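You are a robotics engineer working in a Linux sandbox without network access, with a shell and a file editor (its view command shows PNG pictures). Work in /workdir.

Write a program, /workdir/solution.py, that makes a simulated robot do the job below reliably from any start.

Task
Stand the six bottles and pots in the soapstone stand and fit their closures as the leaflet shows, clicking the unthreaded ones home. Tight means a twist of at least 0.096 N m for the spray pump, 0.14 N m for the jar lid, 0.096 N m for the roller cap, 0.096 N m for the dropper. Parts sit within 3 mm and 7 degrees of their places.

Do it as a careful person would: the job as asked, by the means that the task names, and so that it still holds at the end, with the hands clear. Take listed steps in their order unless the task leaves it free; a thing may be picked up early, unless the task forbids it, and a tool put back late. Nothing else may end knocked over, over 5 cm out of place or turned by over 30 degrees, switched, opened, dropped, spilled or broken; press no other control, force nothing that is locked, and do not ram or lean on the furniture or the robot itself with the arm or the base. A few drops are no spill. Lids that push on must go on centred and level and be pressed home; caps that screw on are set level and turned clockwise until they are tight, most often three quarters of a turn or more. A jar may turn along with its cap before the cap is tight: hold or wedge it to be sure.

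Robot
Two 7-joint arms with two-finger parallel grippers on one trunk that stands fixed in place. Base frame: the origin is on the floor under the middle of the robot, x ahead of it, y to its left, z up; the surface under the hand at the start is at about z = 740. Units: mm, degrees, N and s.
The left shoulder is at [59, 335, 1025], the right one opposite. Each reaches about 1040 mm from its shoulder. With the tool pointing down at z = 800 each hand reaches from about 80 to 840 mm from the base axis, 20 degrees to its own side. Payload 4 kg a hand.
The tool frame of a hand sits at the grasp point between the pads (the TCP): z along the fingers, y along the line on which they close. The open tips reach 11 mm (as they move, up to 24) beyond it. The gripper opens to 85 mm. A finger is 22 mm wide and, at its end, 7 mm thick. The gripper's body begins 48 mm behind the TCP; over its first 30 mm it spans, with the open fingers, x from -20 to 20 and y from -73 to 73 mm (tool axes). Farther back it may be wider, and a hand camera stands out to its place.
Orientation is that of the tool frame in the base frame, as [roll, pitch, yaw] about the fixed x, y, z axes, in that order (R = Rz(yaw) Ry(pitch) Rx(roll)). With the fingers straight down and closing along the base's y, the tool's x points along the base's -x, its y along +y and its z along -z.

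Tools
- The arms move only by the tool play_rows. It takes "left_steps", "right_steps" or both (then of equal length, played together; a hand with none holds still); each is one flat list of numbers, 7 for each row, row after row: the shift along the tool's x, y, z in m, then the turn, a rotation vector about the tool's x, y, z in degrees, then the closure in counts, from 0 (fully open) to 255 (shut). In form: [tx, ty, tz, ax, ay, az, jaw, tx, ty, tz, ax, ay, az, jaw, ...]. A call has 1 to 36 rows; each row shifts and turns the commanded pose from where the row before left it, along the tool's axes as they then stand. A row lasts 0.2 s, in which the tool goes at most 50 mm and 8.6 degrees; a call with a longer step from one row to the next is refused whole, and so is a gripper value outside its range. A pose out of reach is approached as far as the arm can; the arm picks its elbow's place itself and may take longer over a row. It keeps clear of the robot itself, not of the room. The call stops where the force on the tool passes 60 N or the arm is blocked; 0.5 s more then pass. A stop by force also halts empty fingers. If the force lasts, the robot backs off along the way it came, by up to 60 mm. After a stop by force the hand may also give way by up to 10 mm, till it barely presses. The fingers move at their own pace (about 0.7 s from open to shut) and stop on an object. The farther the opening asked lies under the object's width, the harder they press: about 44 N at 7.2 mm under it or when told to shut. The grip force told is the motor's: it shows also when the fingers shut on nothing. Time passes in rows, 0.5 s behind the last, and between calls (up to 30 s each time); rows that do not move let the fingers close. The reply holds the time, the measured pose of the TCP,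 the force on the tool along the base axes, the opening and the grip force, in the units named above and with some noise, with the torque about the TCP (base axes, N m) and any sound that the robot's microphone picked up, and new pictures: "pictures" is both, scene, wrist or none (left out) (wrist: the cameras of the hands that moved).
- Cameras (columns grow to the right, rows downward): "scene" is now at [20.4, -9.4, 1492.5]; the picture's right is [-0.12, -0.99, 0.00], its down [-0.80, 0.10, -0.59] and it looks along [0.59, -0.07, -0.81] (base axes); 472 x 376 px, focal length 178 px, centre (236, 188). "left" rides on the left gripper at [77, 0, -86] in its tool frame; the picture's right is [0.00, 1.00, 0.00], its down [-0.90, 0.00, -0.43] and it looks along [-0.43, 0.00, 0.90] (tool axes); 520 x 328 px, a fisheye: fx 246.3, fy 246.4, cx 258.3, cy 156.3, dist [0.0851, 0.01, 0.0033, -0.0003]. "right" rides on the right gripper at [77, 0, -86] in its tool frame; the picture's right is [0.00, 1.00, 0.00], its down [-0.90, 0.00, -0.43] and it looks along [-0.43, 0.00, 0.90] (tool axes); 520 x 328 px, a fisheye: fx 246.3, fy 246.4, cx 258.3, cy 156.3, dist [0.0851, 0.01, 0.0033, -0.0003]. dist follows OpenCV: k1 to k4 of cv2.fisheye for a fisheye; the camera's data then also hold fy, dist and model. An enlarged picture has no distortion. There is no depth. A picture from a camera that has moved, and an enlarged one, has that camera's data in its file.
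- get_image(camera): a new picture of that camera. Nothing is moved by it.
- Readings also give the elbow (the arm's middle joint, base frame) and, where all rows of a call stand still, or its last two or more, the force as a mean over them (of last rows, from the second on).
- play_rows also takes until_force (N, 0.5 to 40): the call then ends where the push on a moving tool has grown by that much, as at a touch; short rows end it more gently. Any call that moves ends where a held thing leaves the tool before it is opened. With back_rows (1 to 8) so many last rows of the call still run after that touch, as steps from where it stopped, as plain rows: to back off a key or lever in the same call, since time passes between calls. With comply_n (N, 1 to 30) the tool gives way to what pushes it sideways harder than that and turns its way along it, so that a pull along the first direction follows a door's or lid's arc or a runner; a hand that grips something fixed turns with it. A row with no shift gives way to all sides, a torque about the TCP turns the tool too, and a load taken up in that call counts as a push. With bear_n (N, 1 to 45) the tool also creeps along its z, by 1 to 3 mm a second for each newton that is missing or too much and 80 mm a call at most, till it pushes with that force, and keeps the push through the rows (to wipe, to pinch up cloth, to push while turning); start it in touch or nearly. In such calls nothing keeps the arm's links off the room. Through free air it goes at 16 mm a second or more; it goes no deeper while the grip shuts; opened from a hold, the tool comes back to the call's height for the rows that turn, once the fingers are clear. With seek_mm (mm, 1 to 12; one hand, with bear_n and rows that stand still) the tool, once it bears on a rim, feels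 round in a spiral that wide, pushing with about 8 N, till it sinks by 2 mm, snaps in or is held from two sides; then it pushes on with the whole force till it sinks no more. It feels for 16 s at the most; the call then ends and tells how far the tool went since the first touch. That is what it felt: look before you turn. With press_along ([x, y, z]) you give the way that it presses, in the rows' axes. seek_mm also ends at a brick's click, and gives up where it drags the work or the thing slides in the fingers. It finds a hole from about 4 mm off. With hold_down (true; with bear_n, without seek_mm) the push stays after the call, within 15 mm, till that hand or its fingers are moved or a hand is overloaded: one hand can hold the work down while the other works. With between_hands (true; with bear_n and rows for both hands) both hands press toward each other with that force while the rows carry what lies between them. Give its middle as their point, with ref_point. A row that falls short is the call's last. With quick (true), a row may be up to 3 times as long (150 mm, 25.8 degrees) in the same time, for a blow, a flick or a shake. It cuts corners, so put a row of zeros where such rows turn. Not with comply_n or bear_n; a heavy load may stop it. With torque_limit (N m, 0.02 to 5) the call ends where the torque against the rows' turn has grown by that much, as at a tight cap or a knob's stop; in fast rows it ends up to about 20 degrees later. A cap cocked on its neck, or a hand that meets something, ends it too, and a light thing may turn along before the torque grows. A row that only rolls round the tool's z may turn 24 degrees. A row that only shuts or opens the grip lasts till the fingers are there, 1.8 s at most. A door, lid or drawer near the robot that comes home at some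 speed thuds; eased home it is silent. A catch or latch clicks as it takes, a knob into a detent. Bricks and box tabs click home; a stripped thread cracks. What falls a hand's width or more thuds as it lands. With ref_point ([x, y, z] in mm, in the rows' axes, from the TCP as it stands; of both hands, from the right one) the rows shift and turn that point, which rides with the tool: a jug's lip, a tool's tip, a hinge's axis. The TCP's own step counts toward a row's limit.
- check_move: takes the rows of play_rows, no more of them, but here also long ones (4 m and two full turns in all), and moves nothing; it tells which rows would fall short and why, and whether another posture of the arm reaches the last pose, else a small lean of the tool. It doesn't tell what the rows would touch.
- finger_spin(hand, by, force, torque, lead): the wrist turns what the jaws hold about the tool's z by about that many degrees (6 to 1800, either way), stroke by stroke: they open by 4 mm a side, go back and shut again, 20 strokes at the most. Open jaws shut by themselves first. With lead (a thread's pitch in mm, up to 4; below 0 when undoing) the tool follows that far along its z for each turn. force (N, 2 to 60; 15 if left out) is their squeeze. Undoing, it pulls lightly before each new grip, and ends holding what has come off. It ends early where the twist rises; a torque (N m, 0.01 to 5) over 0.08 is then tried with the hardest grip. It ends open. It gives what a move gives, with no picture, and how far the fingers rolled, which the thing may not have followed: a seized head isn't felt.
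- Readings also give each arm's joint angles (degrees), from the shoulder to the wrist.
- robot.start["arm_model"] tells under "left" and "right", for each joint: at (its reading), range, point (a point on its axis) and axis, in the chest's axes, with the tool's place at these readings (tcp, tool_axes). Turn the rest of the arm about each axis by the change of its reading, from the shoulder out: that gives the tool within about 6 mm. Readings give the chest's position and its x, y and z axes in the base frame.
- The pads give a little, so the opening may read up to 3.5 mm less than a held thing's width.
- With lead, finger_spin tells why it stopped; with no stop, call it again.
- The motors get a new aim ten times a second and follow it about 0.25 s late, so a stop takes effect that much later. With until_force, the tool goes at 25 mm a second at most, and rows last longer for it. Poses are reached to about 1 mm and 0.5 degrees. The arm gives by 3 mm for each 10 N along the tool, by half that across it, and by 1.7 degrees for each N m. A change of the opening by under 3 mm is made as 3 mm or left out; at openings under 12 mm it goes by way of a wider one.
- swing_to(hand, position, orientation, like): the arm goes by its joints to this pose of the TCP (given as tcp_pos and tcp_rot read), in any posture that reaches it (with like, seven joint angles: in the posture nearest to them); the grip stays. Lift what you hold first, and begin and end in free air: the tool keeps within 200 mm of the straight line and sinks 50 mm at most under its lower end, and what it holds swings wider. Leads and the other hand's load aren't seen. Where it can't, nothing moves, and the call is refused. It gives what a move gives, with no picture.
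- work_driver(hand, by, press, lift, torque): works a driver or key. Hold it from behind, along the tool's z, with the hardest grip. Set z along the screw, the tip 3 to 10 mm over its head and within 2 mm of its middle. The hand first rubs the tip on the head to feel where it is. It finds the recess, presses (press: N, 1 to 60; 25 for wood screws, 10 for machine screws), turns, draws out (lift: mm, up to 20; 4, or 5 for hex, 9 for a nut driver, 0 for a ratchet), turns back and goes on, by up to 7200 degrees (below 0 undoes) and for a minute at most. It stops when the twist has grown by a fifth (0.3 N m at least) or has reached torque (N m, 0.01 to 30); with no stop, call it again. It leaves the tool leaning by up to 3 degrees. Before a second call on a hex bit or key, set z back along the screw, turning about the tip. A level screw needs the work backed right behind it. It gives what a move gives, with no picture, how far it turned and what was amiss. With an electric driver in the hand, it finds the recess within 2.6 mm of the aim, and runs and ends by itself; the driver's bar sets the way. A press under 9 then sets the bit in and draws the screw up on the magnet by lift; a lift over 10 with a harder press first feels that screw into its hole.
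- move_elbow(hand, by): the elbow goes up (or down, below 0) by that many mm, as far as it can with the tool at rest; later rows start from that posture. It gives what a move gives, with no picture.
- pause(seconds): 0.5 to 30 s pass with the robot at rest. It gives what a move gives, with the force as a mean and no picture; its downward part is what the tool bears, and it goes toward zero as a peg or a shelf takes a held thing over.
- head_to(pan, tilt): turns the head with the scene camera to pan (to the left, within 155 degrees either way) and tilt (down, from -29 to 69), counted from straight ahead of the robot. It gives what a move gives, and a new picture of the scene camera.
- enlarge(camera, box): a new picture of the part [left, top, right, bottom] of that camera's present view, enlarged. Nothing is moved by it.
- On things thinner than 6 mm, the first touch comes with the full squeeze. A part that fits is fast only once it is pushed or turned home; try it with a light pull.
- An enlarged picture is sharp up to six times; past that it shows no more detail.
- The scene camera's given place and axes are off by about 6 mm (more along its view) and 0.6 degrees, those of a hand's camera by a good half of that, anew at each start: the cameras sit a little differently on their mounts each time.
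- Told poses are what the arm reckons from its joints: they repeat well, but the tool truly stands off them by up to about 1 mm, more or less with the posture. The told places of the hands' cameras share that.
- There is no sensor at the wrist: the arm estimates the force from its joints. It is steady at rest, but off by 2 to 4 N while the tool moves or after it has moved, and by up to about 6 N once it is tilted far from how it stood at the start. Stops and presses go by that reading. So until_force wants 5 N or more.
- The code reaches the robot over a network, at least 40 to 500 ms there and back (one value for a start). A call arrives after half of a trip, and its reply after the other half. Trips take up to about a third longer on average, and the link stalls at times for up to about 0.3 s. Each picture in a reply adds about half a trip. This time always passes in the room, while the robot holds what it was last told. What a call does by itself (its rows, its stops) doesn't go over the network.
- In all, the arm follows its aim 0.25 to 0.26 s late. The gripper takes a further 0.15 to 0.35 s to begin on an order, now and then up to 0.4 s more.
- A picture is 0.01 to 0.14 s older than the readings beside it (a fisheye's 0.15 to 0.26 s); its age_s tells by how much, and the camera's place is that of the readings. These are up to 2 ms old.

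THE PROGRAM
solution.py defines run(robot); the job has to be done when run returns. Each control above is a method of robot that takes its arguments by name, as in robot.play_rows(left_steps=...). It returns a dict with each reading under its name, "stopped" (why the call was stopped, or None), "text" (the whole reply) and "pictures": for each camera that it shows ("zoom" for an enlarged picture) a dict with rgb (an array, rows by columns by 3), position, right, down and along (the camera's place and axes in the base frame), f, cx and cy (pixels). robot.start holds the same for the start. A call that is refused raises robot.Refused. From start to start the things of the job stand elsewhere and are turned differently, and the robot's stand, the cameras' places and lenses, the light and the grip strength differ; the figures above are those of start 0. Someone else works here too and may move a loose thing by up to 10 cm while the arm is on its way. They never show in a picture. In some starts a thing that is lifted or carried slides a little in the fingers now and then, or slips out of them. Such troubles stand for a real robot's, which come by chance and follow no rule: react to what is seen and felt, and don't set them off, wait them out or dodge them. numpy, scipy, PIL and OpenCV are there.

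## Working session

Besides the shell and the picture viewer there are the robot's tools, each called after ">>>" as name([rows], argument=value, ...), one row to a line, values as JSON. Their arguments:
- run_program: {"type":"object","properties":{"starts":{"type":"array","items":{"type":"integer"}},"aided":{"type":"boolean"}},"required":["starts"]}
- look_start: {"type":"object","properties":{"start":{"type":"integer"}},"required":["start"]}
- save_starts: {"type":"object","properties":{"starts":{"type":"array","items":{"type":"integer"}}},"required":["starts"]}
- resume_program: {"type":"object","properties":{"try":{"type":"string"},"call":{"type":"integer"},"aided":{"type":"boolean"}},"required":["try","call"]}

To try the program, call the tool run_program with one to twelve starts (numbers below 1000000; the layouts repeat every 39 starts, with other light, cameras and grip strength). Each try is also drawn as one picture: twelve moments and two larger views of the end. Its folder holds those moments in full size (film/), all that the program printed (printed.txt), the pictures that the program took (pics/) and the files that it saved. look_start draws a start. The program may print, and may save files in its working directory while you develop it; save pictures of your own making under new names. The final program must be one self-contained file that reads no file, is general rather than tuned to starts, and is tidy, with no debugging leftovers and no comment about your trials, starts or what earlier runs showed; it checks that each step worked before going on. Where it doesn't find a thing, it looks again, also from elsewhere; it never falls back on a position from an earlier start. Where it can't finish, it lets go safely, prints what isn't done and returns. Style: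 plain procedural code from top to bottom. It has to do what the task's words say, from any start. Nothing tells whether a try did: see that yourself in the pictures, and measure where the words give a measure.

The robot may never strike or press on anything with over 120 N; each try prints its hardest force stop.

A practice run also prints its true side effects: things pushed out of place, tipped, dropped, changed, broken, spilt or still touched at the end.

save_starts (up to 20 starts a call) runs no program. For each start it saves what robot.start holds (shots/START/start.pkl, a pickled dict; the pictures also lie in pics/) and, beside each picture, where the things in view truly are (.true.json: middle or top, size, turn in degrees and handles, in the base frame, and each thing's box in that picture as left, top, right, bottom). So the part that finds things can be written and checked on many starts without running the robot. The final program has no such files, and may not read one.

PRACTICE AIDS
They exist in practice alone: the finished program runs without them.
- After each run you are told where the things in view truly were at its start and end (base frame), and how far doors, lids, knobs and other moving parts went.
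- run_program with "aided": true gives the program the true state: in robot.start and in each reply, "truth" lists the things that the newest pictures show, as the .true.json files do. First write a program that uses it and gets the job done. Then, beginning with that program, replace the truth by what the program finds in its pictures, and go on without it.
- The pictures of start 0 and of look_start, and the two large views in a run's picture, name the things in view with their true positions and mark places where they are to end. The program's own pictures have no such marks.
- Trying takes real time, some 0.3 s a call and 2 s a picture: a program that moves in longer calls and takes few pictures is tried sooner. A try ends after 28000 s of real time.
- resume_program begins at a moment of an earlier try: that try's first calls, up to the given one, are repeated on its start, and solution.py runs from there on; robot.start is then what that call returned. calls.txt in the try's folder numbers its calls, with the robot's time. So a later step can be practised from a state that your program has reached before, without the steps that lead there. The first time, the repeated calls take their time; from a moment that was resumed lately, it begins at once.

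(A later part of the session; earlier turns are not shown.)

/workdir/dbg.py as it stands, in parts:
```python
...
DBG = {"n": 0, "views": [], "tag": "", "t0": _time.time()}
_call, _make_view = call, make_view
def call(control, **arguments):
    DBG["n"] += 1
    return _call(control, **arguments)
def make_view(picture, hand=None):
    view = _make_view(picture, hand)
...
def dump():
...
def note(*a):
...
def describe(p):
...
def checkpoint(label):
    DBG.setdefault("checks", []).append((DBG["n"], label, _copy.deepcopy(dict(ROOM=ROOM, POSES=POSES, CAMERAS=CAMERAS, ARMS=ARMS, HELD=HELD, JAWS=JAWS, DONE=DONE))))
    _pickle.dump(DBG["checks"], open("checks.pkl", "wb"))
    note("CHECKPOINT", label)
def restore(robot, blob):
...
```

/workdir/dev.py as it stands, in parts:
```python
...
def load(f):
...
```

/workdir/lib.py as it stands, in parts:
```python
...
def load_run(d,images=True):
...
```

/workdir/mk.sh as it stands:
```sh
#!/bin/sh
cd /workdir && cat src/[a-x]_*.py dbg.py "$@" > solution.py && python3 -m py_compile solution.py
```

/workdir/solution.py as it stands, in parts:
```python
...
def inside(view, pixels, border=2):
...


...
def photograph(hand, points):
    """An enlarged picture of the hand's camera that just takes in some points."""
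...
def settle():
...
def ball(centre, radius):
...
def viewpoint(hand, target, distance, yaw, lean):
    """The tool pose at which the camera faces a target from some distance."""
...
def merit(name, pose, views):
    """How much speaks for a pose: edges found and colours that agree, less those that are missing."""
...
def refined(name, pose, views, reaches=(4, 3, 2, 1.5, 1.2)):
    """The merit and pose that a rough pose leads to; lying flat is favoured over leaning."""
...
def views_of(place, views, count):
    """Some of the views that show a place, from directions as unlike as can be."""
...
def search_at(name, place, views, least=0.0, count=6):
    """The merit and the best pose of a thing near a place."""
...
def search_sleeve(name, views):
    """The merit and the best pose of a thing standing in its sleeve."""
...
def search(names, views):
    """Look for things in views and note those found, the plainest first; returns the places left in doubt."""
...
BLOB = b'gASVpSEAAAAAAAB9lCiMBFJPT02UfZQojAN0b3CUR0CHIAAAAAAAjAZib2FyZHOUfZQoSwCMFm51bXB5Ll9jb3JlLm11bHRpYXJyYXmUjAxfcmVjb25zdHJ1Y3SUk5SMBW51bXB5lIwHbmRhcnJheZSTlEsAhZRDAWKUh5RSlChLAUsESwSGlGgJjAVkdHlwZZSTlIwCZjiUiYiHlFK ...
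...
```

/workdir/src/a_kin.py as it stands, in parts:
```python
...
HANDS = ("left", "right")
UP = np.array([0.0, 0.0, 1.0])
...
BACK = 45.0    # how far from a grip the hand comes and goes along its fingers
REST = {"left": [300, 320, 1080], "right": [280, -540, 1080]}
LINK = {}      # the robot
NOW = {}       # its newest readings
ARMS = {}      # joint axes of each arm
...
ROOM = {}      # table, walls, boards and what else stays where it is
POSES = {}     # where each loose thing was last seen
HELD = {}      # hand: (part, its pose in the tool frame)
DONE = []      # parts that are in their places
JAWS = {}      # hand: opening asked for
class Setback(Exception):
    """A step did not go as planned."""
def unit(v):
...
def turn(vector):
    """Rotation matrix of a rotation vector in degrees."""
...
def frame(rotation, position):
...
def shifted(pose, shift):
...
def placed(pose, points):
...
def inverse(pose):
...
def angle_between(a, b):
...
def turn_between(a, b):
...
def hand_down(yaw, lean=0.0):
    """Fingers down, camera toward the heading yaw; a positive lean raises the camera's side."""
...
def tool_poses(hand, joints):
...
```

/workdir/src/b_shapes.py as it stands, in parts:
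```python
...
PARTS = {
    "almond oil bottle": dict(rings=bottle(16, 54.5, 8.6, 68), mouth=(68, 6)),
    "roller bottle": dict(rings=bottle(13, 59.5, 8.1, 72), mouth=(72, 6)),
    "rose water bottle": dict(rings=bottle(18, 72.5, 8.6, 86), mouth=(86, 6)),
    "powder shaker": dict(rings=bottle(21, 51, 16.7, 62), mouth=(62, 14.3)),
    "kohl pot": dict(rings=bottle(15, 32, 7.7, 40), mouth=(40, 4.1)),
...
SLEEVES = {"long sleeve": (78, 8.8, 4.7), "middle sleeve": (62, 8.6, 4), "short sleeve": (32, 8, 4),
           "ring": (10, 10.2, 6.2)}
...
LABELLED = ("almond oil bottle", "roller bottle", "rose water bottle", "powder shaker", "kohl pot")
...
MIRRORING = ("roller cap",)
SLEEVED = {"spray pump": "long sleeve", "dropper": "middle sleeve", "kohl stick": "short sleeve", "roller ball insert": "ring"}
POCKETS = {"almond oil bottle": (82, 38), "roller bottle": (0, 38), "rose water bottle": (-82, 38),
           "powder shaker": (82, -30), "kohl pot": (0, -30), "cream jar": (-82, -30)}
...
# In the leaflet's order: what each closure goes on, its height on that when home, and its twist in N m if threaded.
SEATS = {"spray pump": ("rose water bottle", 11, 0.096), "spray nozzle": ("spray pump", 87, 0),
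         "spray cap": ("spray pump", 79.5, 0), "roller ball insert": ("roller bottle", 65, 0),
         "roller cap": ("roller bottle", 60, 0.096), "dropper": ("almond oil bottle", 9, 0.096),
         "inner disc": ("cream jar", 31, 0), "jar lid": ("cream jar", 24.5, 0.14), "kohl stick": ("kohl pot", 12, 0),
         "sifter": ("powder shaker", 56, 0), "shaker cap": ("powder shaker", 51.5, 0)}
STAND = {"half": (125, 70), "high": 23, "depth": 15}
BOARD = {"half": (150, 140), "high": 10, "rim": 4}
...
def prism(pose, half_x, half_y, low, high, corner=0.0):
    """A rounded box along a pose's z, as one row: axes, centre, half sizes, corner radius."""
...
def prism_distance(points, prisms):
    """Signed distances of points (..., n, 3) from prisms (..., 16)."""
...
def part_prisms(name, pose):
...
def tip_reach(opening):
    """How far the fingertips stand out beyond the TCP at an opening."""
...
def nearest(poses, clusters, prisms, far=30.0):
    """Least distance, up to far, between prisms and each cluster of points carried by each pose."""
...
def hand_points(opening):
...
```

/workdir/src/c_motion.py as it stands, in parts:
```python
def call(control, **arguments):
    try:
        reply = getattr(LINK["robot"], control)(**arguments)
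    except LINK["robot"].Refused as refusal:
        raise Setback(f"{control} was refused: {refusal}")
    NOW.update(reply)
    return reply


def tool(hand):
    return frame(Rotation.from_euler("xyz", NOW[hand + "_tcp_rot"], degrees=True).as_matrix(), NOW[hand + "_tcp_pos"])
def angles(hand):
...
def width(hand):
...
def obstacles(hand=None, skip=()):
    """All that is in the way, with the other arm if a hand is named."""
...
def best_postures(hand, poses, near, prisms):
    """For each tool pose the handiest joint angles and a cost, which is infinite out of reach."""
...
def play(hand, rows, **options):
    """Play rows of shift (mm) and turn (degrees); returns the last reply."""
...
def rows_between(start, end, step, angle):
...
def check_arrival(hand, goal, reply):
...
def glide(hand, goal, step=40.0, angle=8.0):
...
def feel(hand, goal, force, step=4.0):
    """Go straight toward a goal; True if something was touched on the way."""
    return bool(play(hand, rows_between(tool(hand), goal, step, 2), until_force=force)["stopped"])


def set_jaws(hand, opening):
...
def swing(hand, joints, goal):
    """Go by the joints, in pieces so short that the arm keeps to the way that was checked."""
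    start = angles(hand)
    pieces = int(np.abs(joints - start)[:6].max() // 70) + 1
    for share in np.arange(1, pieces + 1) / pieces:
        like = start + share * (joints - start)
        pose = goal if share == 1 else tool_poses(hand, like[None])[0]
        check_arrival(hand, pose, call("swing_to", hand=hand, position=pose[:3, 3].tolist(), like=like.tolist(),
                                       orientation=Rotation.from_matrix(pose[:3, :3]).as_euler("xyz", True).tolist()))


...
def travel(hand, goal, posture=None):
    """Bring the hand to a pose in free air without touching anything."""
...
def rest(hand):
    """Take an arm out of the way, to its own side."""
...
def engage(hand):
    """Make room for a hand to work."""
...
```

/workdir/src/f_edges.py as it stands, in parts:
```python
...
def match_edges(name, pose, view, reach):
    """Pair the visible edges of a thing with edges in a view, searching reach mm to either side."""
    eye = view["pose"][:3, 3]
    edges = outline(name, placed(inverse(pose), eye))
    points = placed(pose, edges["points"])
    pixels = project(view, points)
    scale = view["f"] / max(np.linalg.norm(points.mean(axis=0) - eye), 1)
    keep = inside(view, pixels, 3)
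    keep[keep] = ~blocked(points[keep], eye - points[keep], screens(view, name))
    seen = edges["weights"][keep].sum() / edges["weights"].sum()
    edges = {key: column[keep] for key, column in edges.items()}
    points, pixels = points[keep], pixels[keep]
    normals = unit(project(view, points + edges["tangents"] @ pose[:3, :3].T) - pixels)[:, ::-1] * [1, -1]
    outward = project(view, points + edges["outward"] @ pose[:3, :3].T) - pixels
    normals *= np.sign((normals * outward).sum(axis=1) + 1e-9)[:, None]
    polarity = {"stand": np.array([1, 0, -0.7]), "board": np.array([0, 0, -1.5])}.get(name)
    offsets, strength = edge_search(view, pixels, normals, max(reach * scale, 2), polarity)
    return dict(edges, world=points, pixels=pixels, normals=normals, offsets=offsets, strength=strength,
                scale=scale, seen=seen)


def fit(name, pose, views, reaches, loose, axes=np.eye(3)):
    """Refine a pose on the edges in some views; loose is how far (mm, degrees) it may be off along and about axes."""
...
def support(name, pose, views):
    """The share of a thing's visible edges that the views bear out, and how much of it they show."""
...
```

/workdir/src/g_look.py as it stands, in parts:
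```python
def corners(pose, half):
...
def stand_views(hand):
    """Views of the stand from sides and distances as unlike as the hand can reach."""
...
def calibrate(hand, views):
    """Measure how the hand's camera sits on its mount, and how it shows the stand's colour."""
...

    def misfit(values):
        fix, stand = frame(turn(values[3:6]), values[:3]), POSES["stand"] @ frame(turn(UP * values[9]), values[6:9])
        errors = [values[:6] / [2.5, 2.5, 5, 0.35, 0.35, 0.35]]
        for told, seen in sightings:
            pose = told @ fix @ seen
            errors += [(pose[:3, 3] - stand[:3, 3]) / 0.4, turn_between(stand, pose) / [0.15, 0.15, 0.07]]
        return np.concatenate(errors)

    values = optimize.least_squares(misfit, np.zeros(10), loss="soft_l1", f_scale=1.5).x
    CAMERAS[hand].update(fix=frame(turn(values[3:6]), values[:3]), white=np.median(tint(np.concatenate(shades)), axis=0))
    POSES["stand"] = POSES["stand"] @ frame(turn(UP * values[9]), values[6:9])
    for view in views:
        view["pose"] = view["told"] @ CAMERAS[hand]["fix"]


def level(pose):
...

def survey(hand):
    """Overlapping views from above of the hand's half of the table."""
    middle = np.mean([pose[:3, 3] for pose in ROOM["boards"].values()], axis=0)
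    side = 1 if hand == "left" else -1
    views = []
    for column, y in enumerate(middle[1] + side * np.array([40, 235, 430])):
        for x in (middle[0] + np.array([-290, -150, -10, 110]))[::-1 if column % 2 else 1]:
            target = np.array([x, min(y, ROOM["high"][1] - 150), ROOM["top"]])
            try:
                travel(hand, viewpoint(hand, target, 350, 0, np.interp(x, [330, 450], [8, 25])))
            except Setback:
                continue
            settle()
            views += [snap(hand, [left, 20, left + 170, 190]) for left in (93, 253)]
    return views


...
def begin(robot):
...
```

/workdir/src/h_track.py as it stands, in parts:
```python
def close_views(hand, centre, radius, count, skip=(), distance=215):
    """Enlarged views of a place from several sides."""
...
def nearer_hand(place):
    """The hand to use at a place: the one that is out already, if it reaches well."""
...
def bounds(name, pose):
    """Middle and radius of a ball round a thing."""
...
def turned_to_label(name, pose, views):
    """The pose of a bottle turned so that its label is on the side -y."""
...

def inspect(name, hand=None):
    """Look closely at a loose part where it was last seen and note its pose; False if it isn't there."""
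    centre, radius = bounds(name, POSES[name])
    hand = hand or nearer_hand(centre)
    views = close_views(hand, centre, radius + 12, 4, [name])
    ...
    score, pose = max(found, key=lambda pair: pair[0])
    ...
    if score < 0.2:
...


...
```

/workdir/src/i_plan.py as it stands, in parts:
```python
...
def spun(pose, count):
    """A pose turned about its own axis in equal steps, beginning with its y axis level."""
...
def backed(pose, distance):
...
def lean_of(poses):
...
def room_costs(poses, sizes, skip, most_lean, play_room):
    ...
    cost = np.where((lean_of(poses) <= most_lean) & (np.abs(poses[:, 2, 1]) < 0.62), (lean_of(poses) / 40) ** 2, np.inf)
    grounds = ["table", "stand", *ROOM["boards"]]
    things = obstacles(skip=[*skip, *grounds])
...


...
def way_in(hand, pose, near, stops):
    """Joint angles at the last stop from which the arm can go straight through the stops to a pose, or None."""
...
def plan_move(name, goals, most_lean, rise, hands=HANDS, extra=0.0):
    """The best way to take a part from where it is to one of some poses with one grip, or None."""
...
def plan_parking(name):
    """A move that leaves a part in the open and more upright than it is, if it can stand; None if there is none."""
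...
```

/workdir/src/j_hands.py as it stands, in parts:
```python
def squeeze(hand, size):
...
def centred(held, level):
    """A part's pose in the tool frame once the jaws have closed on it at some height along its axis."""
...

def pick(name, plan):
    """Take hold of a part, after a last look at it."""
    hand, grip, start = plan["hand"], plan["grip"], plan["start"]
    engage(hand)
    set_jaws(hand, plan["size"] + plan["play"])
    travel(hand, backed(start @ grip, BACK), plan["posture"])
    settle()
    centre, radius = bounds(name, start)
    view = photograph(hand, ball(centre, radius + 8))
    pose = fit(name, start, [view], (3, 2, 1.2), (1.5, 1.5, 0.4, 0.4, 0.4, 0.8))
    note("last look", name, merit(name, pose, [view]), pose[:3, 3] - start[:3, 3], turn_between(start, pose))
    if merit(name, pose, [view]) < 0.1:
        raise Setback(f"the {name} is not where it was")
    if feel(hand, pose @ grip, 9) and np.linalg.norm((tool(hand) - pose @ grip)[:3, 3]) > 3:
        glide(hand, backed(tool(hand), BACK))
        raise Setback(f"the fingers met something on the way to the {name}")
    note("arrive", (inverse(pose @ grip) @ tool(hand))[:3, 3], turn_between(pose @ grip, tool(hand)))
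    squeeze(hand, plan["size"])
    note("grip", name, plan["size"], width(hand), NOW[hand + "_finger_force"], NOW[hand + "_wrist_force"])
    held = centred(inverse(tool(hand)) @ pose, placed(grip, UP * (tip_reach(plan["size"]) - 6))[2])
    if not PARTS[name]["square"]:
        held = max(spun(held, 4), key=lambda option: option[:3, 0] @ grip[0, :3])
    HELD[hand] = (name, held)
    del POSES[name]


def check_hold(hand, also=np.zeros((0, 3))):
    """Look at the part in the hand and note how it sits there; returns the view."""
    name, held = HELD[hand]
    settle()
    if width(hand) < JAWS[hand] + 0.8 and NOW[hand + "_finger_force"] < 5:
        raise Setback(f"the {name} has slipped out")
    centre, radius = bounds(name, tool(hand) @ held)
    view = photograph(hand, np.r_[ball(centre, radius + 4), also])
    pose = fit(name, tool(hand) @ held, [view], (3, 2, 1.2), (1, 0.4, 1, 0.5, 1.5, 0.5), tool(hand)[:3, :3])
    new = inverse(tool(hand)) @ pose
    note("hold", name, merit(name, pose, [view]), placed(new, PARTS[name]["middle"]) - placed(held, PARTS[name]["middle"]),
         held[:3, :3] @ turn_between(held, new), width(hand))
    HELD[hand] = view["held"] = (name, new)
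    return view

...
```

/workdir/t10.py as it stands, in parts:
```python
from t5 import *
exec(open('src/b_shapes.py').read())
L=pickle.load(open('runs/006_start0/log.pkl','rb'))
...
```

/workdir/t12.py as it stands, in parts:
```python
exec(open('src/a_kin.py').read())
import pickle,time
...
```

>>> resume_program(try="runs/011_start9", call=633)

```text
start 9: the program ran to its end; ended at 1088 s after 12 calls; force stops 0; side effects: none; picture: runs/013_start9/film.png
truly, at the start (base frame, mm): soapstone stand middle [557.0, -79.0, 751.0], turned -24.0 degrees; rose water bottle middle [732.0, 347.0, 793.0], turned 35.0 degrees; roller bottle middle [565.0, 156.0, 786.0], turned -111.0 degrees; almond oil bottle middle [698.0, -426.0, 784.0], turned 8.0 degrees; cream jar middle [663.0, 328.0, 767.0], turned -90.0 degrees; kohl pot middle [661.0, -293.0, 770.0], turned -177.0 degrees; powder shaker middle [542.0, -489.0, 781.0], turned 121.0 degrees; inner disc middle [670.0, 207.0, 757.0], turned -54.0 degrees; spray pump middle [607.0, 290.0, 762.0], turned 53.0 degrees; spray nozzle middle [617.0, 221.0, 757.0], turned 157.0 degrees; spray cap middle [769.0, 70.0, 753.0], turned 173.0 degrees; jar lid middle [761.0, 23.0, 752.0], turned -36.0 degrees; roller ball insert middle [495.0, 206.0, 748.0], turned -58.0 degrees; roller cap middle [494.0, 339.0, 752.0], turned 70.0 degrees; dropper middle [770.0, -502.0, 762.0], turned -90.0 degrees; sifter middle [485.0, -386.0, 747.0], turned 97.0 degrees
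truly, at the end (base frame, mm): soapstone stand middle [557.0, -79.0, 751.0], turned -24.0 degrees; rose water bottle middle [498.0, -12.0, 793.0], turned -23.0 degrees; roller bottle middle [572.0, -45.0, 786.0], turned -31.0 degrees; almond oil bottle middle [647.0, -78.0, 784.0], turned -24.0 degrees; cream jar middle [470.0, -74.0, 767.0], turned -114.0 degrees; kohl pot middle [545.0, -107.0, 770.0], turned -24.0 degrees; powder shaker middle [593.0, -446.0, 781.0], turned 121.0 degrees; inner disc middle [670.0, 207.0, 757.0], turned -54.0 degrees; spray pump middle [498.0, -12.0, 814.0], turned 25.0 degrees; spray cap middle [498.0, -12.0, 859.0], turned 31.0 degrees; jar lid middle [761.0, 23.0, 752.0], turned -36.0 degrees; roller cap middle [572.0, -45.0, 826.0], turned 84.0 degrees; dropper middle [770.0, -502.0, 762.0], turned -90.0 degrees; sifter middle [485.0, -386.0, 747.0], turned 97.0 degrees; shaker cap middle [547.0, -321.0, 761.0], turned -87.0 degrees; kohl stopper middle [779.0, -312.0, 757.0], turned -92.0 degrees
```

```bash
cd /workdir && cat runs/013_start9/notes.txt | cut -c1-330 | sed -E 's/ +/ /g'
```

```text
2 908s v0 20 0.15 5.10 [0.24 0.18 0.1 ] [ 0.24 0.33 19.9 ] [ 32. 55. -9. 57. 9. 69. 122.] 35.80 (fingers rolled: 20.0 strokes: 1) (stopped text fingers rolled strokes pictures)
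3 922s v0 50 0.15 13.30 [0.51 1. 0.5 ] [ 0.55 -0.1 8.8 ] [ 33. 54. -9. 58. 8. 68. 111.] 35.50 (fingers rolled: 50.0 strokes: 2) (stopped text fingers rolled strokes pictures)
4 936s v0 70 0.15 14.20 [1.84 1.23 0.68] [ 0.9 -0.07 18.7 ] [ 31. 54. -13. 58. 12. 68. 119.] 35.50 (fingers rolled: 70.0 strokes: 2) (stopped text fingers rolled strokes pictures)
5 955s v0 200 0.15 18.80 [2.17 2.82 1.88] [ 1.15 0.16 38.7 ] [ 25. 56. -28. 58. 25. 69. 132.] 35.50 (fingers rolled: 200.0 strokes: 2) (stopped text fingers rolled strokes pictures)
6 995s v0 720 0.15 39.90 [1.45 1.49 4.78] [ 0.97 -0.06 10.1 ] [ 26. 56. -25. 58. 23. 69. 104.] 35.80 (fingers rolled: 359.0 strokes: 4 stopped: the twist at the wrist rose to the torque asked for) (stopped text fingers rolled strokes pictures)
7 1006s v0 90 0.15 11.70 [0.65 1.9 4.9 ] [ 1.02 -0.05 19.6 ] [ 25. 57. -27. 58. 25. 69. 113.] 35.50 (fingers rolled: 2.0 strokes: 2 stopped: the twist at the wrist rose to the torque asked for) (stopped text fingers rolled strokes pictures)
8 1018s v0 90 0.25 11.70 [0.41 1.72 4.7 ] [ 1.07 -0.15 27.3 ] [ 25. 57. -29. 58. 26. 69. 120.] 35.80 (fingers rolled: 2.0 strokes: 2 stopped: the twist at the wrist rose to the torque asked for) (stopped text fingers rolled strokes pictures)
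9 1030s v0 90 0.35 12.20 [0.44 1.5 4.6 ] [ 1.18 -0.32 49.19] [ 23. 58. -34. 58. 30. 70. 140.] 35.80 (fingers rolled: 11.0 strokes: 2 stopped: the twist at the wrist rose to the torque asked for) (stopped text fingers rolled strokes pictures)
10 1052s v0 90 0.50 21.80 [1.02 1.56 4.49] [ 1.43 -0.19 18.4 ] [ 25. 56. -27. 59. 25. 68. 112.] 35.50 (fingers rolled: 90.0 strokes: 2) (stopped text fingers rolled strokes pictures)
11 1067s v0 90 0.80 15.20 [0.2 0.82 4.7 ] [ 1.4 -0.1 47.89] [ 23. 58. -34. 58. 30. 70. 139.] 35.50 (fingers rolled: 90.0 strokes: 2) (stopped text fingers rolled strokes pictures)
12 1088s v0 90 1.30 21.00 [-0.13 0.59 4.3 ] [ 1.54 0.34 17.6 ] [ 25. 57. -28. 58. 25. 69. 111.] 35.50 (fingers rolled: 90.0 strokes: 2) (stopped text fingers rolled strokes pictures)
```

```bash
cd /workdir && mkdir -p old && cp -r src old/src_011 && python3 - <<'E'
import re
def sub(f,a,b,n=1):
    s=open(f).read(); assert a in s,(f,a); open(f,'w').write(s.replace(a,b,n))
sub('src/a_kin.py','''HELD = {} ''','''LAST = {}      # near where each lost thing was last known
SNAGS = []     # tool poses at which a grip went wrong
HELD = {} ''')
sub('src/a_kin.py','LINK = {}      # the robot','LINK = {"clicks": 0}   # the robot, and how many clicks it has heard')
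sub('src/b_shapes.py','"depth": 15','"depth": 13')
sub('src/b_shapes.py','''SEATS = {"spray pump": ("rose water bottle", 11, 0.096), "spray nozzle": ("spray pump", 87, 0),
         "spray cap": ("spray pump", 79.5, 0), "roller ball insert": ("roller bottle", 65, 0),
         "roller cap": ("roller bottle", 60, 0.096), "dropper": ("almond oil bottle", 9, 0.096),
         "inner disc": ("cream jar", 31, 0),''','''SEATS = {"spray pump": ("rose water bottle", 11.5, 0.096), "spray nozzle": ("spray pump", 87, 0),
         "spray cap": ("spray pump", 79, 0), "roller ball insert": ("roller bottle", 65, 0),
         "roller cap": ("roller bottle", 61, 0.096), "dropper": ("almond oil bottle", 9, 0.096),
         "inner disc": ("cream jar", 30.5, 0),''')
sub('src/c_motion.py','''    NOW.update(reply)
    return reply
''','''    NOW.update(reply)
    LINK["clicks"] += any(line.startswith("heard") and ("snap" in line or "click" in line)
                          for line in reply["text"].splitlines())
    return reply
''')
sub('src/c_motion.py','''    """Go straight toward a goal; True if something was touched on the way."""
    return bool(play(hand, rows_between(tool(hand), goal, step, 2), until_force=force)["stopped"])
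''','''    """Go straight toward a goal; True if something was touched on the way. The hand is left at ease."""
    if play(hand, rows_between(tool(hand), goal, step, 2), until_force=force)["stopped"]:
        return True
    short = (inverse(tool(hand)) @ goal)[:3, 3]
    if np.linalg.norm(short) > 1.5:
        play(hand, rows_between(goal, tool(hand), step, 2))
    return np.linalg.norm(short) > 1.5
''')
sub('src/c_motion.py','''        check_arrival(hand, pose, call("swing_to", hand=hand, position=pose[:3, 3].tolist(), like=like.tolist(),
                                       orientation=Rotation.from_matrix(pose[:3, :3]).as_euler("xyz", True).tolist()))
''','''        try:
            reply = call("swing_to", hand=hand, position=pose[:3, 3].tolist(), like=like.tolist(),
                         orientation=Rotation.from_matrix(pose[:3, :3]).as_euler("xyz", True).tolist())
        except Setback:
            note("REFUSED", angles(hand), like)
            way = [tool(hand), *tool_poses(hand, np.linspace(angles(hand), like, 7)[1:-1]), pose]
            reply = play(hand, [row for a, b in zip(way[:-1], way[1:]) for row in rows_between(a, b, 30, 6)], until_force=25)
            note("ROWS", angles(hand), reply["stopped"])
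        check_arrival(hand, pose, reply)
''')
sub('src/f_edges.py','''    keep = inside(view, pixels, 3)
''','''    keep = inside(view, pixels, 3)
    if name in PARTS:
        keep &= prism_distance(points, np.array(part_prisms("stand", POSES["stand"])))[0] > -1
''')
sub('src/g_look.py','''def survey(hand):
    """Overlapping views from above of the hand's half of the table."""''','''def survey(hand, yaw=0):
    """Overlapping views from above of the hand's half of the table."""
    engage(hand)''')
sub('src/g_look.py','viewpoint(hand, target, 350, 0, np.interp','viewpoint(hand, target, 350, yaw, np.interp')
# tracking
s=open('src/h_track.py').read()
s=s[:s.index('def inspect(')]+'''def plausible(name):
    """The merit from which a part counts as seen."""
    return 0.1 if name in MIRRORING else 0.18


def forget(name):
    LAST[name] = placed(POSES.pop(name), PARTS[name]["middle"])


def inspect(name):
    """Look closely at a loose part where it is thought to be and note its best pose there; returns the merit."""
    centre, radius = bounds(name, POSES[name])
    views = close_views(nearer_hand(centre), centre, radius + 12, 4, [name])
    found = [refined(name, POSES[name], views), search_at(name, placed(POSES[name], PARTS[name]["middle"]), views, count=8)]
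    if SLEEVED.get(name) in POSES and np.linalg.norm(POSES[SLEEVED[name]][:2, 3] - centre[:2]) < 12:
        found.append(search_sleeve(name, views))
    score, pose = max(found, key=lambda pair: pair[0])
    note("inspect", name, score, pose, [f[0] for f in found])
    POSES[name] = turned_to_label(name, pose, views) if name in LABELLED else pose
    return score


def review(views):
    """Forget the loose parts that some views don't show where they were, and look in them for all that is missing."""
    for name in [name for name in GRIPS if name in POSES and name not in DONE]:
        shown = views_of(POSES[name][:3, 3], views, 5)
        if sum(match_edges(name, POSES[name], view, 1)["seen"] for view in shown) > 2.5 and \\
                refined(name, POSES[name], shown)[0] < 0.4 * plausible(name):
            note("review drops", name)
            forget(name)
    return search([name for name in PARTS if name not in POSES], views)


def confirm(name, doubts, tried):
    """Look closely at the places where a part may be, adding them to those tried; True once it is seen."""
    poses = [POSES.pop(name)] if name in POSES else []
    for pose in poses + [pose for part, pose in doubts if part == name][:3]:
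        if all(np.linalg.norm(bounds(name, pose)[0] - bounds(name, earlier)[0]) > 10 for _, earlier in tried):
            POSES[name] = pose
            try:
                score = inspect(name)
            except Setback:
                score = 0.0
            if score > 1.4 * plausible(name):
                return True
            tried.append((score, POSES.pop(name)))
    return False


def hunt(name, doubts=()):
    """Look for a part: round where it was last known, then all over the table, and again from other sides."""
    tried = []
    if confirm(name, doubts, tried):
        return
    for yaw in [None] * (name in LAST) + [35, -35, 0]:
        if yaw is None:
            place = np.array([*LAST[name][:2], ROOM["top"] + 20])
            views = close_views(nearer_hand(place), place, 118, 5, distance=345)
        else:
            views = [view for hand in HANDS for view in survey(hand, yaw)]
        doubts = review(views)
        note("hunt", name, yaw, POSES.get(name), [pose for part, pose in doubts if part == name])
        if confirm(name, doubts, tried):
            return
        score, pose = max(tried, key=lambda pair: pair[0], default=(0, None))
        if yaw is not None and score > plausible(name):
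            POSES[name] = pose
            return
    raise Setback(f"the {name} is nowhere to be seen")


def locate(name):
    """Make sure of a loose part's pose."""
    if name in POSES and inspect(name) < plausible(name):
        forget(name)
    if name not in POSES:
        hunt(name)


def look_over():
    """Calibrate both cameras and find all things on the table."""
    views = []
    for hand in HANDS:
        engage(hand)
        close, wide = stand_views(hand), survey(hand)
        calibrate(hand, close + wide)
        views += wide
    for key, pose in ROOM["boards"].items():
        ROOM["boards"][key] = fit("board", pose, views, (20, 12, 6, 3, 1.5), (30, 30, 2, 0.2, 0.2, 3))
        ROOM["fixtures"][key] = prism(ROOM["boards"][key], *BOARD["half"], -BOARD["high"], 0)
    doubts = search(list(PARTS), views)
    note("missing", [name for name in PARTS if name not in POSES])
    for name in [*SLEEVES, *GRIPS]:
        if name not in POSES:
            confirm(name, doubts, [])
    if any(name not in POSES for name in PARTS):
        doubts = review([view for hand in HANDS[::-1] for view in survey(hand, -35)])
        for name in [*SLEEVES, *GRIPS]:
            if name not in POSES:
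                confirm(name, doubts, [])
'''
open('src/h_track.py','w').write(s)
sub('src/i_plan.py','''    grounds = ["table"''','''    for snag in SNAGS:
        alike = np.abs(np.einsum("nij,ij->nj", poses[:, :3, 1:3], snag[:3, 1:3])).min(axis=1) > 0.9
        cost += 8 * (alike & (np.linalg.norm(poses[:, :3, 3] - snag[:3, 3], axis=1) < 20))
    grounds = ["table"''')
s=open('src/j_hands.py').read()
s=s[:s.index('def pick(')]+'''def pick(name, plan):
    """Take hold of a part, after a last look at it."""
    hand, grip, start = plan["hand"], plan["grip"], plan["start"]
    engage(hand)
    set_jaws(hand, plan["size"] + plan["play"])
    travel(hand, backed(start @ grip, BACK), plan["posture"])
    settle()
    centre, radius = bounds(name, start)
    view = photograph(hand, ball(centre, radius + 8))
    pose = fit(name, start, [view], (3, 2, 1.2), (1.5, 1.5, 0.4, 0.4, 0.4, 0.8))
    note("last look", name, merit(name, pose, [view]), pose[:3, 3] - start[:3, 3], turn_between(start, pose))
    if merit(name, pose, [view]) < 0.4 * plausible(name):
        SNAGS.append(start @ grip)
        raise Setback(f"the {name} is not where it was")
    try:
        if feel(hand, pose @ grip, 9) and np.linalg.norm((tool(hand) - pose @ grip)[:3, 3]) > 3:
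            raise Setback(f"the fingers met something on the way to the {name}")
        note("arrive", (inverse(pose @ grip) @ tool(hand))[:3, 3], turn_between(pose @ grip, tool(hand)))
        squeeze(hand, plan["size"])
    except Setback:
        SNAGS.append(pose @ grip)
        set_jaws(hand, plan["size"] + plan["play"])
        feel(hand, backed(pose @ grip, BACK), 20)
        raise
    note("grip", name, plan["size"], width(hand), NOW[hand + "_finger_force"], NOW[hand + "_wrist_force"])
    held = centred(inverse(tool(hand)) @ pose, placed(grip, UP * (tip_reach(plan["size"]) - 6))[2])
    if not PARTS[name]["square"]:
        held = max(spun(held, 4), key=lambda option: option[:3, 0] @ grip[0, :3])
    HELD[hand] = (name, held)
    TAKEN[hand] = tool(hand) @ held
    del POSES[name]


def is_empty(hand):
    return width(hand) < JAWS[hand] + 1.5 and NOW[hand + "_finger_force"] < 8


def check_hold(hand, also=np.zeros((0, 3))):
    """Look at the part in the hand and note how it sits there, slid or not; returns the view."""
    name, held = HELD[hand]
    settle()
    if is_empty(hand):
        raise Setback(f"the {name} has slipped out")
    was, axes = tool(hand) @ held, tool(hand)[:3, :3]
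    centre, radius = bounds(name, was)
    view = photograph(hand, np.r_[ball(centre, radius + 6), also])
    pose = fit(name, was, [view], (3, 2, 1.2), (1, 0.4, 1, 0.5, 1.5, 0.5), axes)
    best = first = (merit(name, pose, [view]), pose)
    sinking = unit(axes[:, 1] * axes[2, 1] - UP)
    pivot = frame(np.eye(3), placed(tool(hand), UP * (tip_reach(width(hand)) - 8)))
    for slide, twist in itertools.product((0, 4, 8, 12), (0, -10, 10, -20, 20)):
        guess = shifted(pivot @ frame(turn(axes[:, 1] * twist), [0, 0, 0]) @ inverse(pivot) @ was, slide * sinking)
        pose = fit(name, guess, [view], (4, 3, 2, 1.2), (2, 0.4, 2, 0.5, 5, 0.5), axes)
        best = max(best, (merit(name, pose, [view]) - 0.1, pose), key=lambda pair: pair[0])
    new = inverse(tool(hand)) @ best[1]
    note("hold", name, first[0], best[0], placed(new, PARTS[name]["middle"]) - placed(held, PARTS[name]["middle"]),
         held[:3, :3] @ turn_between(held, new), width(hand))
    HELD[hand] = view["held"] = (name, new)
    return view


def let_go(hand):
    """Open the jaws a little and draw the hand back."""
    if is_empty(hand):
        raise Setback(f"the {HELD[hand][0]} has slipped out")
    name, held = HELD.pop(hand)
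    POSES[name] = tool(hand) @ held
    set_jaws(hand, min(85, width(hand) + 9))
    glide(hand, backed(tool(hand), BACK), 15)


def lift(hand):
    """Raise the part in the hand off what it rests on, and out of whatever it is in."""
    name, held = HELD[hand]
    pose = tool(hand) @ held
    around = [part for part in [*SLEEVES, *DONE] if part in POSES and np.linalg.norm(POSES[part][:2, 3] - pose[:2, 3]) < 8]
    tops = [POSES[part][2, 3] + PARTS[part]["height"] + 12 - pose[2, 3] for part in around]
    glide(hand, shifted(tool(hand), UP * max([25, *tops])), 10)


def carry(hand, goal, rise, near):
    """Bring the part in the hand to some height over a goal, in a posture near a given one."""
    over = shifted(goal @ inverse(HELD[hand][1]), UP * rise)
    posture, cost = (row[0] for row in best_postures(hand, [over], near, obstacles(hand)))
    travel(hand, over, posture if np.isfinite(cost) else None)


def put_down(hand, goal):
    """Set the part in the hand down on what is below it, at about a goal."""
    check_hold(hand)
    goal = goal @ inverse(HELD[hand][1])
    glide(hand, shifted(goal, UP * 10), 10)
    touched = feel(hand, shifted(goal, -UP * 12), 6, 1.5)
    note("put down", touched, tool(hand)[:3, 3] - goal[:3, 3])
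    let_go(hand)


def take(name, plan, rise):
    """Pick a part up and bring it over the goal of a plan."""
    hand = plan["hand"]
    pick(name, plan)
    lift(hand)
    check_hold(hand)
    carry(hand, plan["goal"], rise, plan["put posture"])


def park(name, plan):
    take(name, plan, 25)
    put_down(plan["hand"], plan["goal"])


def recover():
    """After a setback, leave both hands empty and in free air."""
    for hand in list(HELD):
        name = HELD[hand][0]
        try:
            settle()
            if not is_empty(hand):
                lift(hand)
                carry(hand, TAKEN[hand], 25, angles(hand))
                put_down(hand, TAKEN[hand])
        except Setback:
            settle()
        if hand in HELD and not is_empty(hand):
            feel(hand, shifted(tool(hand), UP * (ROOM["top"] - tool(hand)[2, 3])), 6)
            POSES[name] = tool(hand) @ HELD.pop(hand)[1]
            set_jaws(hand, min(85, width(hand) + 9))
        elif hand in HELD:
            POSES[name] = tool(hand) @ HELD.pop(hand)[1]
            forget(name)
    for hand in HANDS:
        if tool(hand)[2, 3] < ROOM["top"] + 150:
            feel(hand, shifted(tool(hand), UP * 60), 15)
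'''
open('src/j_hands.py','w').write(s)
sub('src/a_kin.py','''DONE = [] ''','''TAKEN = {}     # hand: where that part was picked up
DONE = [] ''')
E
cat > src/k_job.py <<'E'


def home(name):
    """Where a part belongs."""
    if name in POCKETS:
        return POSES["stand"] @ frame(np.eye(3), [*POCKETS[name], -STAND["depth"]])
    return POSES[SEATS[name][0]] @ frame(np.eye(3), UP * SEATS[name][1])


def base_of(name):
    return name if name in POCKETS else base_of(SEATS[name][0])


def entry(name):
    """How high over its place a part is clear of what it goes into or over."""
    if name in POCKETS:
        return STAND["depth"]
    tops = [placed(POSES[part], UP * PARTS[part]["height"])[2] for part in DONE if base_of(part) == base_of(name)]
    return max(tops) - home(name)[2, 3]


def misfit(name):
    """How far a part is beside its place and over it, and how much it leans."""
    offset = bounds(name, POSES[name])[0] - bounds(name, home(name))[0]
    return np.linalg.norm(offset[:2]), offset[2], angle_between(POSES[name][:3, 2], UP)


def is_on_seat(name):
    """Whether a part sits squarely in its pocket or on its neck, home or not."""
    if name not in POSES:
        return False
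    aside, above, tilt = misfit(name)
    return aside < 3.5 and -4 < above < (3 if name in POCKETS else 10) and tilt < 8


def plan_fitting(name, any_side):
    goals = spun(home(name), 4 if name in POCKETS else 24)
    wrong_side = np.abs(turn_between(home(name), goals[0])).max() > 1
    if name in LABELLED:
        goals = goals if any_side else home(name)[None]
    return plan_move(name, goals, 95 if name in SLEEVED else 32, entry(name) + 20)


def make_room(name):
    """Put the nearest loose part that can be moved somewhere else; False if there is none."""
    skin = placed(POSES[name], PARTS[name]["skin"])
    gaps = {part: prism_distance(skin, np.array(part_prisms(part, POSES[part]))).min()
            for part in GRIPS if part in POSES and part not in DONE and part != name}
    for part in sorted(gaps, key=gaps.get):
        if gaps[part] < 60 and plan_parking(part):
            locate(part)
            plan = plan_parking(part)
            if plan:
                park(part, plan)
                locate(part)
                return True
    return False


def fetch(name):
    """Get a part into a hand and over its place, putting it down on the way to grip it anew if need be."""
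    for turn_number in range(6):
        locate(name)
        upright = angle_between(POSES[name][:3, 2], UP) < 20
        plan = plan_fitting(name, turn_number > 3) if upright or name in SLEEVED else None
        detour = None if plan else plan_parking(name)
        note("plan", name, plan and describe(plan), detour and describe(detour))
        if plan:
            take(name, plan, entry(name) + 20)
            return plan["hand"]
        if detour:
            park(name, detour)
        elif not make_room(name):
            break
    raise Setback(f"there is no way to grip the {name}")


def look_at_seat(hand, name):
    """From over its place, see how a part sits in the hand and where its place is."""
    if name in POCKETS:
        host, loose = "stand", (2, 2, 0.2, 0.02, 0.02, 0.3)
        view = check_hold(hand, corners(shifted(home(name), UP * STAND["depth"]), (60, 60)))
    else:
        host, loose = SEATS[name][0], (1, 1, 0.2, 0.2, 0.2, 0.5)
        view = check_hold(hand, ball(*bounds(host, POSES[host])))
    seen = fit(host, POSES[host], [view], (3, 2, 1.2), loose)
    note("seat", name, support(host, seen, [view]), seen[:3, 3] - POSES[host][:3, 3], turn_between(POSES[host], seen))
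    POSES[host] = seen


def aim(hand, height):
    """The tool pose that has the part in the hand some height over its place, turned as little as can be."""
    name, held = HELD[hand]
    now, goal = tool(hand) @ held, home(name)
    if PARTS[name]["square"]:
        goal = max(spun(goal, 4), key=lambda option: option[:3, 0] @ now[:3, 0])
    else:
        goal = goal @ frame(turn(UP * turn_between(goal, now)[2]), [0, 0, 0])
    return shifted(goal @ inverse(held), UP * height)


def height_left(hand):
    name, held = HELD[hand]
    return float((tool(hand) @ held)[2, 3] - home(name)[2, 3])


def log_state(tag, hand):
    off = (tool(hand) @ HELD[hand][1])[:3, 3] - home(HELD[hand][0])[:3, 3] if hand in HELD else tool(hand)[:3, 3]
    note(tag, off, np.array(NOW[hand + "_wrist_force"]), width(hand), LINK["clicks"], (NOW["stopped"] or "")[-60:][:20])


def lower(hand, name):
    """Let the part in the hand down into its pocket or onto its neck until it bears."""
    for force in (7, 11, 15):
        look_at_seat(hand, name)
        if height_left(hand) > entry(name) + 3 or force > 7:
            glide(hand, aim(hand, min(entry(name) + 5, height_left(hand))), 5)
        if height_left(hand) > 32 and not feel(hand, aim(hand, 24), force, 3):
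            look_at_seat(hand, name)
        feel(hand, aim(hand, -5), force, 1.5)
        log_state("down", hand)
        if height_left(hand) < (3 if name in POCKETS else 8.5):
            return
        glide(hand, shifted(tool(hand), UP * 7), 5)
    raise Setback(f"the {name} does not go in")


def press(hand, travel_limit):
    """Push straight down, harder step by step, until it clicks; then ease off. True if it clicked."""
    start, clicks, idle = tool(hand), LINK["clicks"], NOW[hand + "_wrist_force"][2]
    down, asked, wanted, size = -start[2, :3], np.zeros(3), 8, width(hand)
    for _ in range(24):
        sunk = start[2, 3] - tool(hand)[2, 3]
        if LINK["clicks"] > clicks or sunk > travel_limit or wanted > 52:
            break
        if hand in HELD and wanted > 14:
            JAWS[hand] = max(size - 8, 0)
        step = down * sunk + down * ARM_GIVE * wanted - asked
        if play(hand, [np.zeros(6), [*step, 0, 0, 0], np.zeros(6)])["stopped"]:
            return LINK["clicks"] > clicks
        asked += step
        note("  press", wanted, start[2, 3] - tool(hand)[2, 3], np.array(NOW[hand + "_wrist_force"]), LINK["clicks"] - clicks)
        wanted += 5.5 * (NOW[hand + "_wrist_force"][2] - idle > 0.6 * wanted - 2)
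    play(hand, [[*((inverse(start) @ tool(hand))[:3, 3] - asked), 0, 0, 0]])
    return LINK["clicks"] > clicks


def look_seated(name):
    """See how a part sits at its place; it is forgotten if it isn't there."""
    centre, radius = bounds(name, shifted(home(name), 3 * UP))
    views = close_views(nearer_hand(centre), centre, radius + 10, 3, [name, "stand"])
    poses = [fit(name, pose, views, (4, 3, 2, 1.2), (3, 3, 4, 3, 3, 3))
             for pose in (POSES[name], *(shifted(level(frame(POSES[name][:3, :3], home(name)[:3, 3])), UP * z) for z in (0, 5)))]
    score, POSES[name] = max(((merit(name, pose, views), pose) for pose in poses), key=lambda pair: pair[0])
    note("seated", name, score, misfit(name), turn_between(home(name), POSES[name])[2] if name in POCKETS else "")
    if score < 0.5 * plausible(name):
        forget(name)
        raise Setback(f"the {name} is not in its place")


def set_in(name):
    """Bring a part to its place and leave it there; True if it clicked home."""
    hand = fetch(name)
    clicks = LINK["clicks"]
    lower(hand, name)
    checkpoint("down " + name)
    if name in SEATS and not SEATS[name][2] and LINK["clicks"] == clicks:
        press(hand, height_left(hand) + 3)
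        log_state("pressed", hand)
    let_go(hand)
    look_seated(name)
    return LINK["clicks"] > clicks


def plan_upright(name, height, opening, widest):
    """Hand, pose and posture for the fingers to stand on a part's axis, and how far they can turn clockwise from there."""
    point = np.array([*bounds(name, POSES[name])[0][:2], height])
    yaws, options = np.arange(360, 0, -10), []
    for hand, lean in itertools.product(HANDS, (0, 2, 4, 6, 9)):
        tilt = turn(lean * unit(np.cross(UP, ARMS[hand]["point"][1] - point)))
        poses = np.array([backed(frame(tilt @ hand_down(yaw), point), tip_reach(opening)) for yaw in yaws])
        prisms = obstacles(skip=[part for part in [*DONE, name] if base_of(part) == base_of(name)])
        gaps = np.min([nearest(backed(poses, back), hand_points(opening + 12), prisms, 14).min(axis=1)
                       for back in (-7, 20, BACK)], axis=0)
        joints, cost = best_postures(hand, poses, angles(hand), obstacles())
        for k, steps in itertools.product(np.nonzero(np.isfinite(cost))[0], range(min(2, widest // 10), widest // 10 + 1)):
            gap = np.take(gaps, range(k, k + steps + 1 + (steps > 0)), mode="wrap").min()
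            if gap > 3 and joints[k, 6] + 10 * steps < ARMS[hand]["range"][6, 1] - 35:
                options.append((cost[k] + 1.2 * lean - gap / 3 + 25 / (steps + 1), hand, poses[k], joints[k], 10 * steps))
    for _, hand, pose, near, stroke in sorted(options, key=lambda option: option[0])[:60]:
        posture = way_in(hand, pose, near, [backed(pose, 30)])
        if posture is not None:
            note("upright", name, hand, lean_of(pose), stroke, posture.round())
            return hand, pose, posture, stroke
    raise Setback(f"no hand gets over the {name}")


def thumb(name):
    """Press a part home with the shut fingers."""
    hand, pose, posture, _ = plan_upright(name, POSES[name][2, 3] + PARTS[name]["height"], 0, 0)
    engage(hand)
    set_jaws(hand, 0)
    travel(hand, backed(pose, 30), posture)
    if feel(hand, backed(pose, -8), 6, 2):
        clicked = press(hand, 9)
        note("thumb", name, clicked)
    glide(hand, backed(pose, 30), 15)


def screw(name):
    """Turn a closure that sits on its neck until it is tight; if it jams while still high, undo it."""
    size, pitch = 2 * PARTS[name]["radius"], 3
    low, high = GRIPS[name][0]
    start = POSES[name][2, 3]
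    hand, pose, posture, stroke = plan_upright(name, start + max(low + 4.5, high - 16), size, 120)
    engage(hand)
    set_jaws(hand, size + 12)
    travel(hand, backed(pose, 30 + PARTS[name]["height"] - high), None if posture is None else posture)
    if feel(hand, pose, 9) and np.linalg.norm((tool(hand) - pose)[:3, 3]) > 3:
        raise Setback(f"the fingers met something on the way to the {name}")
    turned = stops = 0
    while stops < 2 and turned < 1500:
        reply = call("finger_spin", hand=hand, by=stroke, lead=pitch, force=15, torque=1.8 * SEATS[name][2])
        turned += reply["fingers rolled"]
        stops = stops + 1 if reply["stopped"] else 0
        note("  spin", reply["fingers rolled"], reply["strokes"], (inverse(pose) @ tool(hand))[:3, 3], (reply["stopped"] or "")[:30])
        sunk = np.clip(turned / 360 * pitch, 0, max(start - home(name)[2, 3], 0))
        back = shifted(pose, -UP * sunk)
        play(hand, rows_between(tool(hand), back, 10, 8))
    note("screwed", name, turned, stops)
    if stops:
        squeeze(hand, size)
        play(hand, [[0, 0, 0, 0, 0, -2]] * 2)
        set_jaws(hand, size + 12)
    glide(hand, backed(tool(hand), 30 + PARTS[name]["height"] - high), 15)
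    if not stops:
        raise Setback(f"the {name} does not get tight")


def install(name):
    """Bring a part home from wherever it is, and see that it is."""
    clicked = False
    if not is_on_seat(name):
        clicked = set_in(name)
        if not is_on_seat(name):
            raise Setback(f"the {name} does not sit right")
    if name in SEATS and not clicked:
        (screw if SEATS[name][2] else thumb)(name)
        look_seated(name)
    if not is_on_seat(name) or misfit(name)[1] > 2.8 and not clicked:
        raise Setback(f"the {name} is not home")
    POSES[name] = level(frame(POSES[name][:3, :3], [*bounds(name, POSES[name])[0][:2], home(name)[2, 3]]))
    DONE.append(name)
E
cat > x5.py <<'E'
def run(robot):
    import traceback
    try:
        DBG["tag"] = "room"
        if "BLOB" in globals():
            restore(robot, BLOB)
        else:
            begin(robot)
            DBG["tag"] = "survey"
            look_over()
        for name in [*POCKETS, *SEATS]:
            DBG["tag"] = name
            if name in DONE or (name in SEATS and SEATS[name][0] not in DONE):
                continue
            for attempt in range(4):
                checkpoint(f"begin {name}")
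                try:
                    try:
                        install(name)
                        break
                    except Setback as e:
                        note("SETBACK", name, e)
                        recover()
                except Exception:
                    note("ERROR", traceback.format_exc()[-600:])
            dump()
        for hand in HANDS: rest(hand)
        print("not done:", [n for n in GRIPS if n not in DONE], round(_time.process_time()))
    finally:
        dump()
E
python3 - <<'E'
def sub(f,a,b,n=1):
    s=open(f).read(); assert a in s,(f,a); open(f,'w').write(s.replace(a,b,n))
sub('/workdir/src/a_kin.py','REST = ','ARM_GIVE = np.array([0.15, 0.15, 0.3])   # mm for each newton along the tool\'s axes\nREST = ')
sub('/workdir/src/k_job.py','''    wrong_side = np.abs(turn_between(home(name), goals[0])).max() > 1
''','')
sub('/workdir/src/g_look.py','def misfit(values)','def errors_of(values)')
sub('/workdir/src/g_look.py','least_squares(misfit,','least_squares(errors_of,')
sub('/workdir/dbg.py','HELD=HELD, JAWS','HELD=HELD, LAST=LAST, TAKEN=TAKEN, JAWS')
sub('/workdir/dbg.py','''    return _call(control, **arguments)
''','''    reply = _call(control, **arguments)
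    for l in reply["text"].splitlines():
        if l.startswith("heard"): note("  ", l)
    return reply
''')
sub('/workdir/dbg.py','''    DBG["n"] += 1
    reply = _call(control, **arguments)
''','''    reply = _call(control, **arguments)
    DBG["n"] += 1
''')
E
./mk.sh x5.py && python3 -m pyflakes solution.py 2>/dev/null | head
```

```text
(no output)
```

```bash
cd /workdir && sed -i 's/press(hand, height_left(hand) + 3)/press(hand, max(height_left(hand), 0) + 3.5)/; s/travel(hand, backed(pose, 30 + PARTS\[name\]\["height"\] - high), None if posture is None else posture)/travel(hand, backed(pose, BACK), posture)/; s/glide(hand, backed(tool(hand), 30 + PARTS\[name\]\["height"\] - high), 15)/glide(hand, backed(tool(hand), BACK), 15)/; s/way_in(hand, pose, near, \[backed(pose, 30)\])/way_in(hand, pose, near, [backed(pose, BACK)])/; s/travel(hand, backed(pose, 30), posture)/travel(hand, backed(pose, BACK), posture)/; s/    glide(hand, backed(pose, 30), 15)/    glide(hand, backed(pose, BACK), 15)/' src/k_job.py && cat > t40.py <<'E'
exec(open('lib.py').read())
def note(*a): print(*a)
import glob
for s in [0,3,6,9,10,14,19,21,27,33,18,30]:
    L=load_run(f'010_start{s}',False)
    F=pickle.load(open(f'/tmp/found{s}.pkl','rb'))
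    if isinstance(F,dict) and 'POSES' in F:
        ROOM.update(F['ROOM']);POSES.clear();POSES['stand']=F['POSES']['stand']
    else: print(type(F), len(F)); ROOM.update(F[0] if 'top' in F[0] else F[1]); st=(F[1] if 'top' in F[0] else F[0])['stand'];POSES.clear();POSES['stand']=st
    DONE.clear();out=[]
    for n in [*POCKETS,*SEATS]:
        POSES[n]=home(n)
        if n in SEATS:
            t=time.time()
            try:
                note=lambda *a:None
                if SEATS[n][2]:
                    low,high=GRIPS[n][0]
                    h,p,j,st=plan_upright(n,POSES[n][2,3]+6+max(low+4.5,high-16),2*PARTS[n]['radius'],120)
                else: h,p,j,st=plan_upright(n,POSES[n][2,3]+PARTS[n]['height'],0,0)
                out.append(f"{n.split()[-1][:5]}:{h[0]}{lean_of(p):.0f}/{st}")
            except Setback as e: out.append(n+':NONE')
        DONE.append(n)
    print(s,' '.join(out),round(time.time()-t,1))
E
python3 t40.py 2>&1 | grep -v "^<class" | tail -14
```

```text
0 pump:r0/120 nozzl:r0/0 cap:r0/0 inser:r0/0 cap:r0/120 dropp:l0/120 disc:r0/0 lid:r0/50 stick:r0/0 sifte:r0/0 cap:r0/0 0.3
3 pump:r0/120 nozzl:r0/0 cap:r0/0 inser:r0/0 cap:r0/120 dropp:r0/120 disc:r0/0 lid:r0/60 stick:r0/0 sifte:r2/0 cap:r2/0 0.6
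6 pump:r0/120 nozzl:r0/0 cap:r0/0 inser:r0/0 cap:r0/120 dropp:r0/120 disc:r0/0 lid:r0/50 stick:r0/0 sifte:r0/0 cap:r0/0 0.3
9 pump:r0/120 nozzl:r0/0 cap:r0/0 inser:r0/0 cap:r0/120 dropp:r0/120 disc:r0/0 lid:r0/60 stick:r0/0 sifte:r0/0 cap:r0/0 0.3
10 pump:r0/120 nozzl:r0/0 cap:r0/0 inser:r0/0 cap:r0/120 dropp:r4/120 disc:r0/0 lid:r0/70 stick:r0/0 sifte:r2/0 cap:r2/0 0.4
14 pump:r0/120 nozzl:r0/0 cap:r0/0 inser:r0/0 cap:r0/120 dropp:r0/120 disc:r0/0 lid:r0/50 stick:r0/0 sifte:r0/0 cap:r0/0 0.4
19 pump:r4/120 nozzl:r4/0 cap:r4/0 inser:r0/0 cap:r0/120 dropp:r0/120 disc:r0/0 lid:r0/50 stick:r0/0 sifte:r0/0 cap:r0/0 0.3
21 pump:r0/120 nozzl:r0/0 cap:r0/0 inser:r0/0 cap:r0/120 dropp:r0/120 disc:r0/0 lid:l0/50 stick:r0/0 sifte:r0/0 cap:r0/0 0.3
27 pump:r0/120 nozzl:r0/0 cap:r0/0 inser:r0/0 cap:r0/120 dropp:l0/120 disc:r0/0 lid:r0/70 stick:r0/0 sifte:r0/0 cap:r0/0 0.3
33 pump:l0/120 nozzl:l0/0 cap:l0/0 inser:r0/0 cap:r0/120 dropp:r0/120 disc:l0/0 lid:l0/50 stick:r0/0 sifte:r0/0 cap:r0/0 0.3
18 pump:r0/120 nozzl:r0/0 cap:r0/0 inser:r0/0 cap:r0/120 dropp:r0/120 disc:l0/0 lid:l0/50 stick:r0/0 sifte:r0/0 cap:r0/0 0.3
30 pump:r0/120 nozzl:r0/0 cap:r0/0 inser:l0/0 cap:r0/120 dropp:l0/120 disc:r0/0 lid:r0/60 stick:r0/0 sifte:r0/0 cap:r0/0 0.3
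```

```bash
cd /workdir && ./mk.sh x5.py
```

```text
(no output)
```

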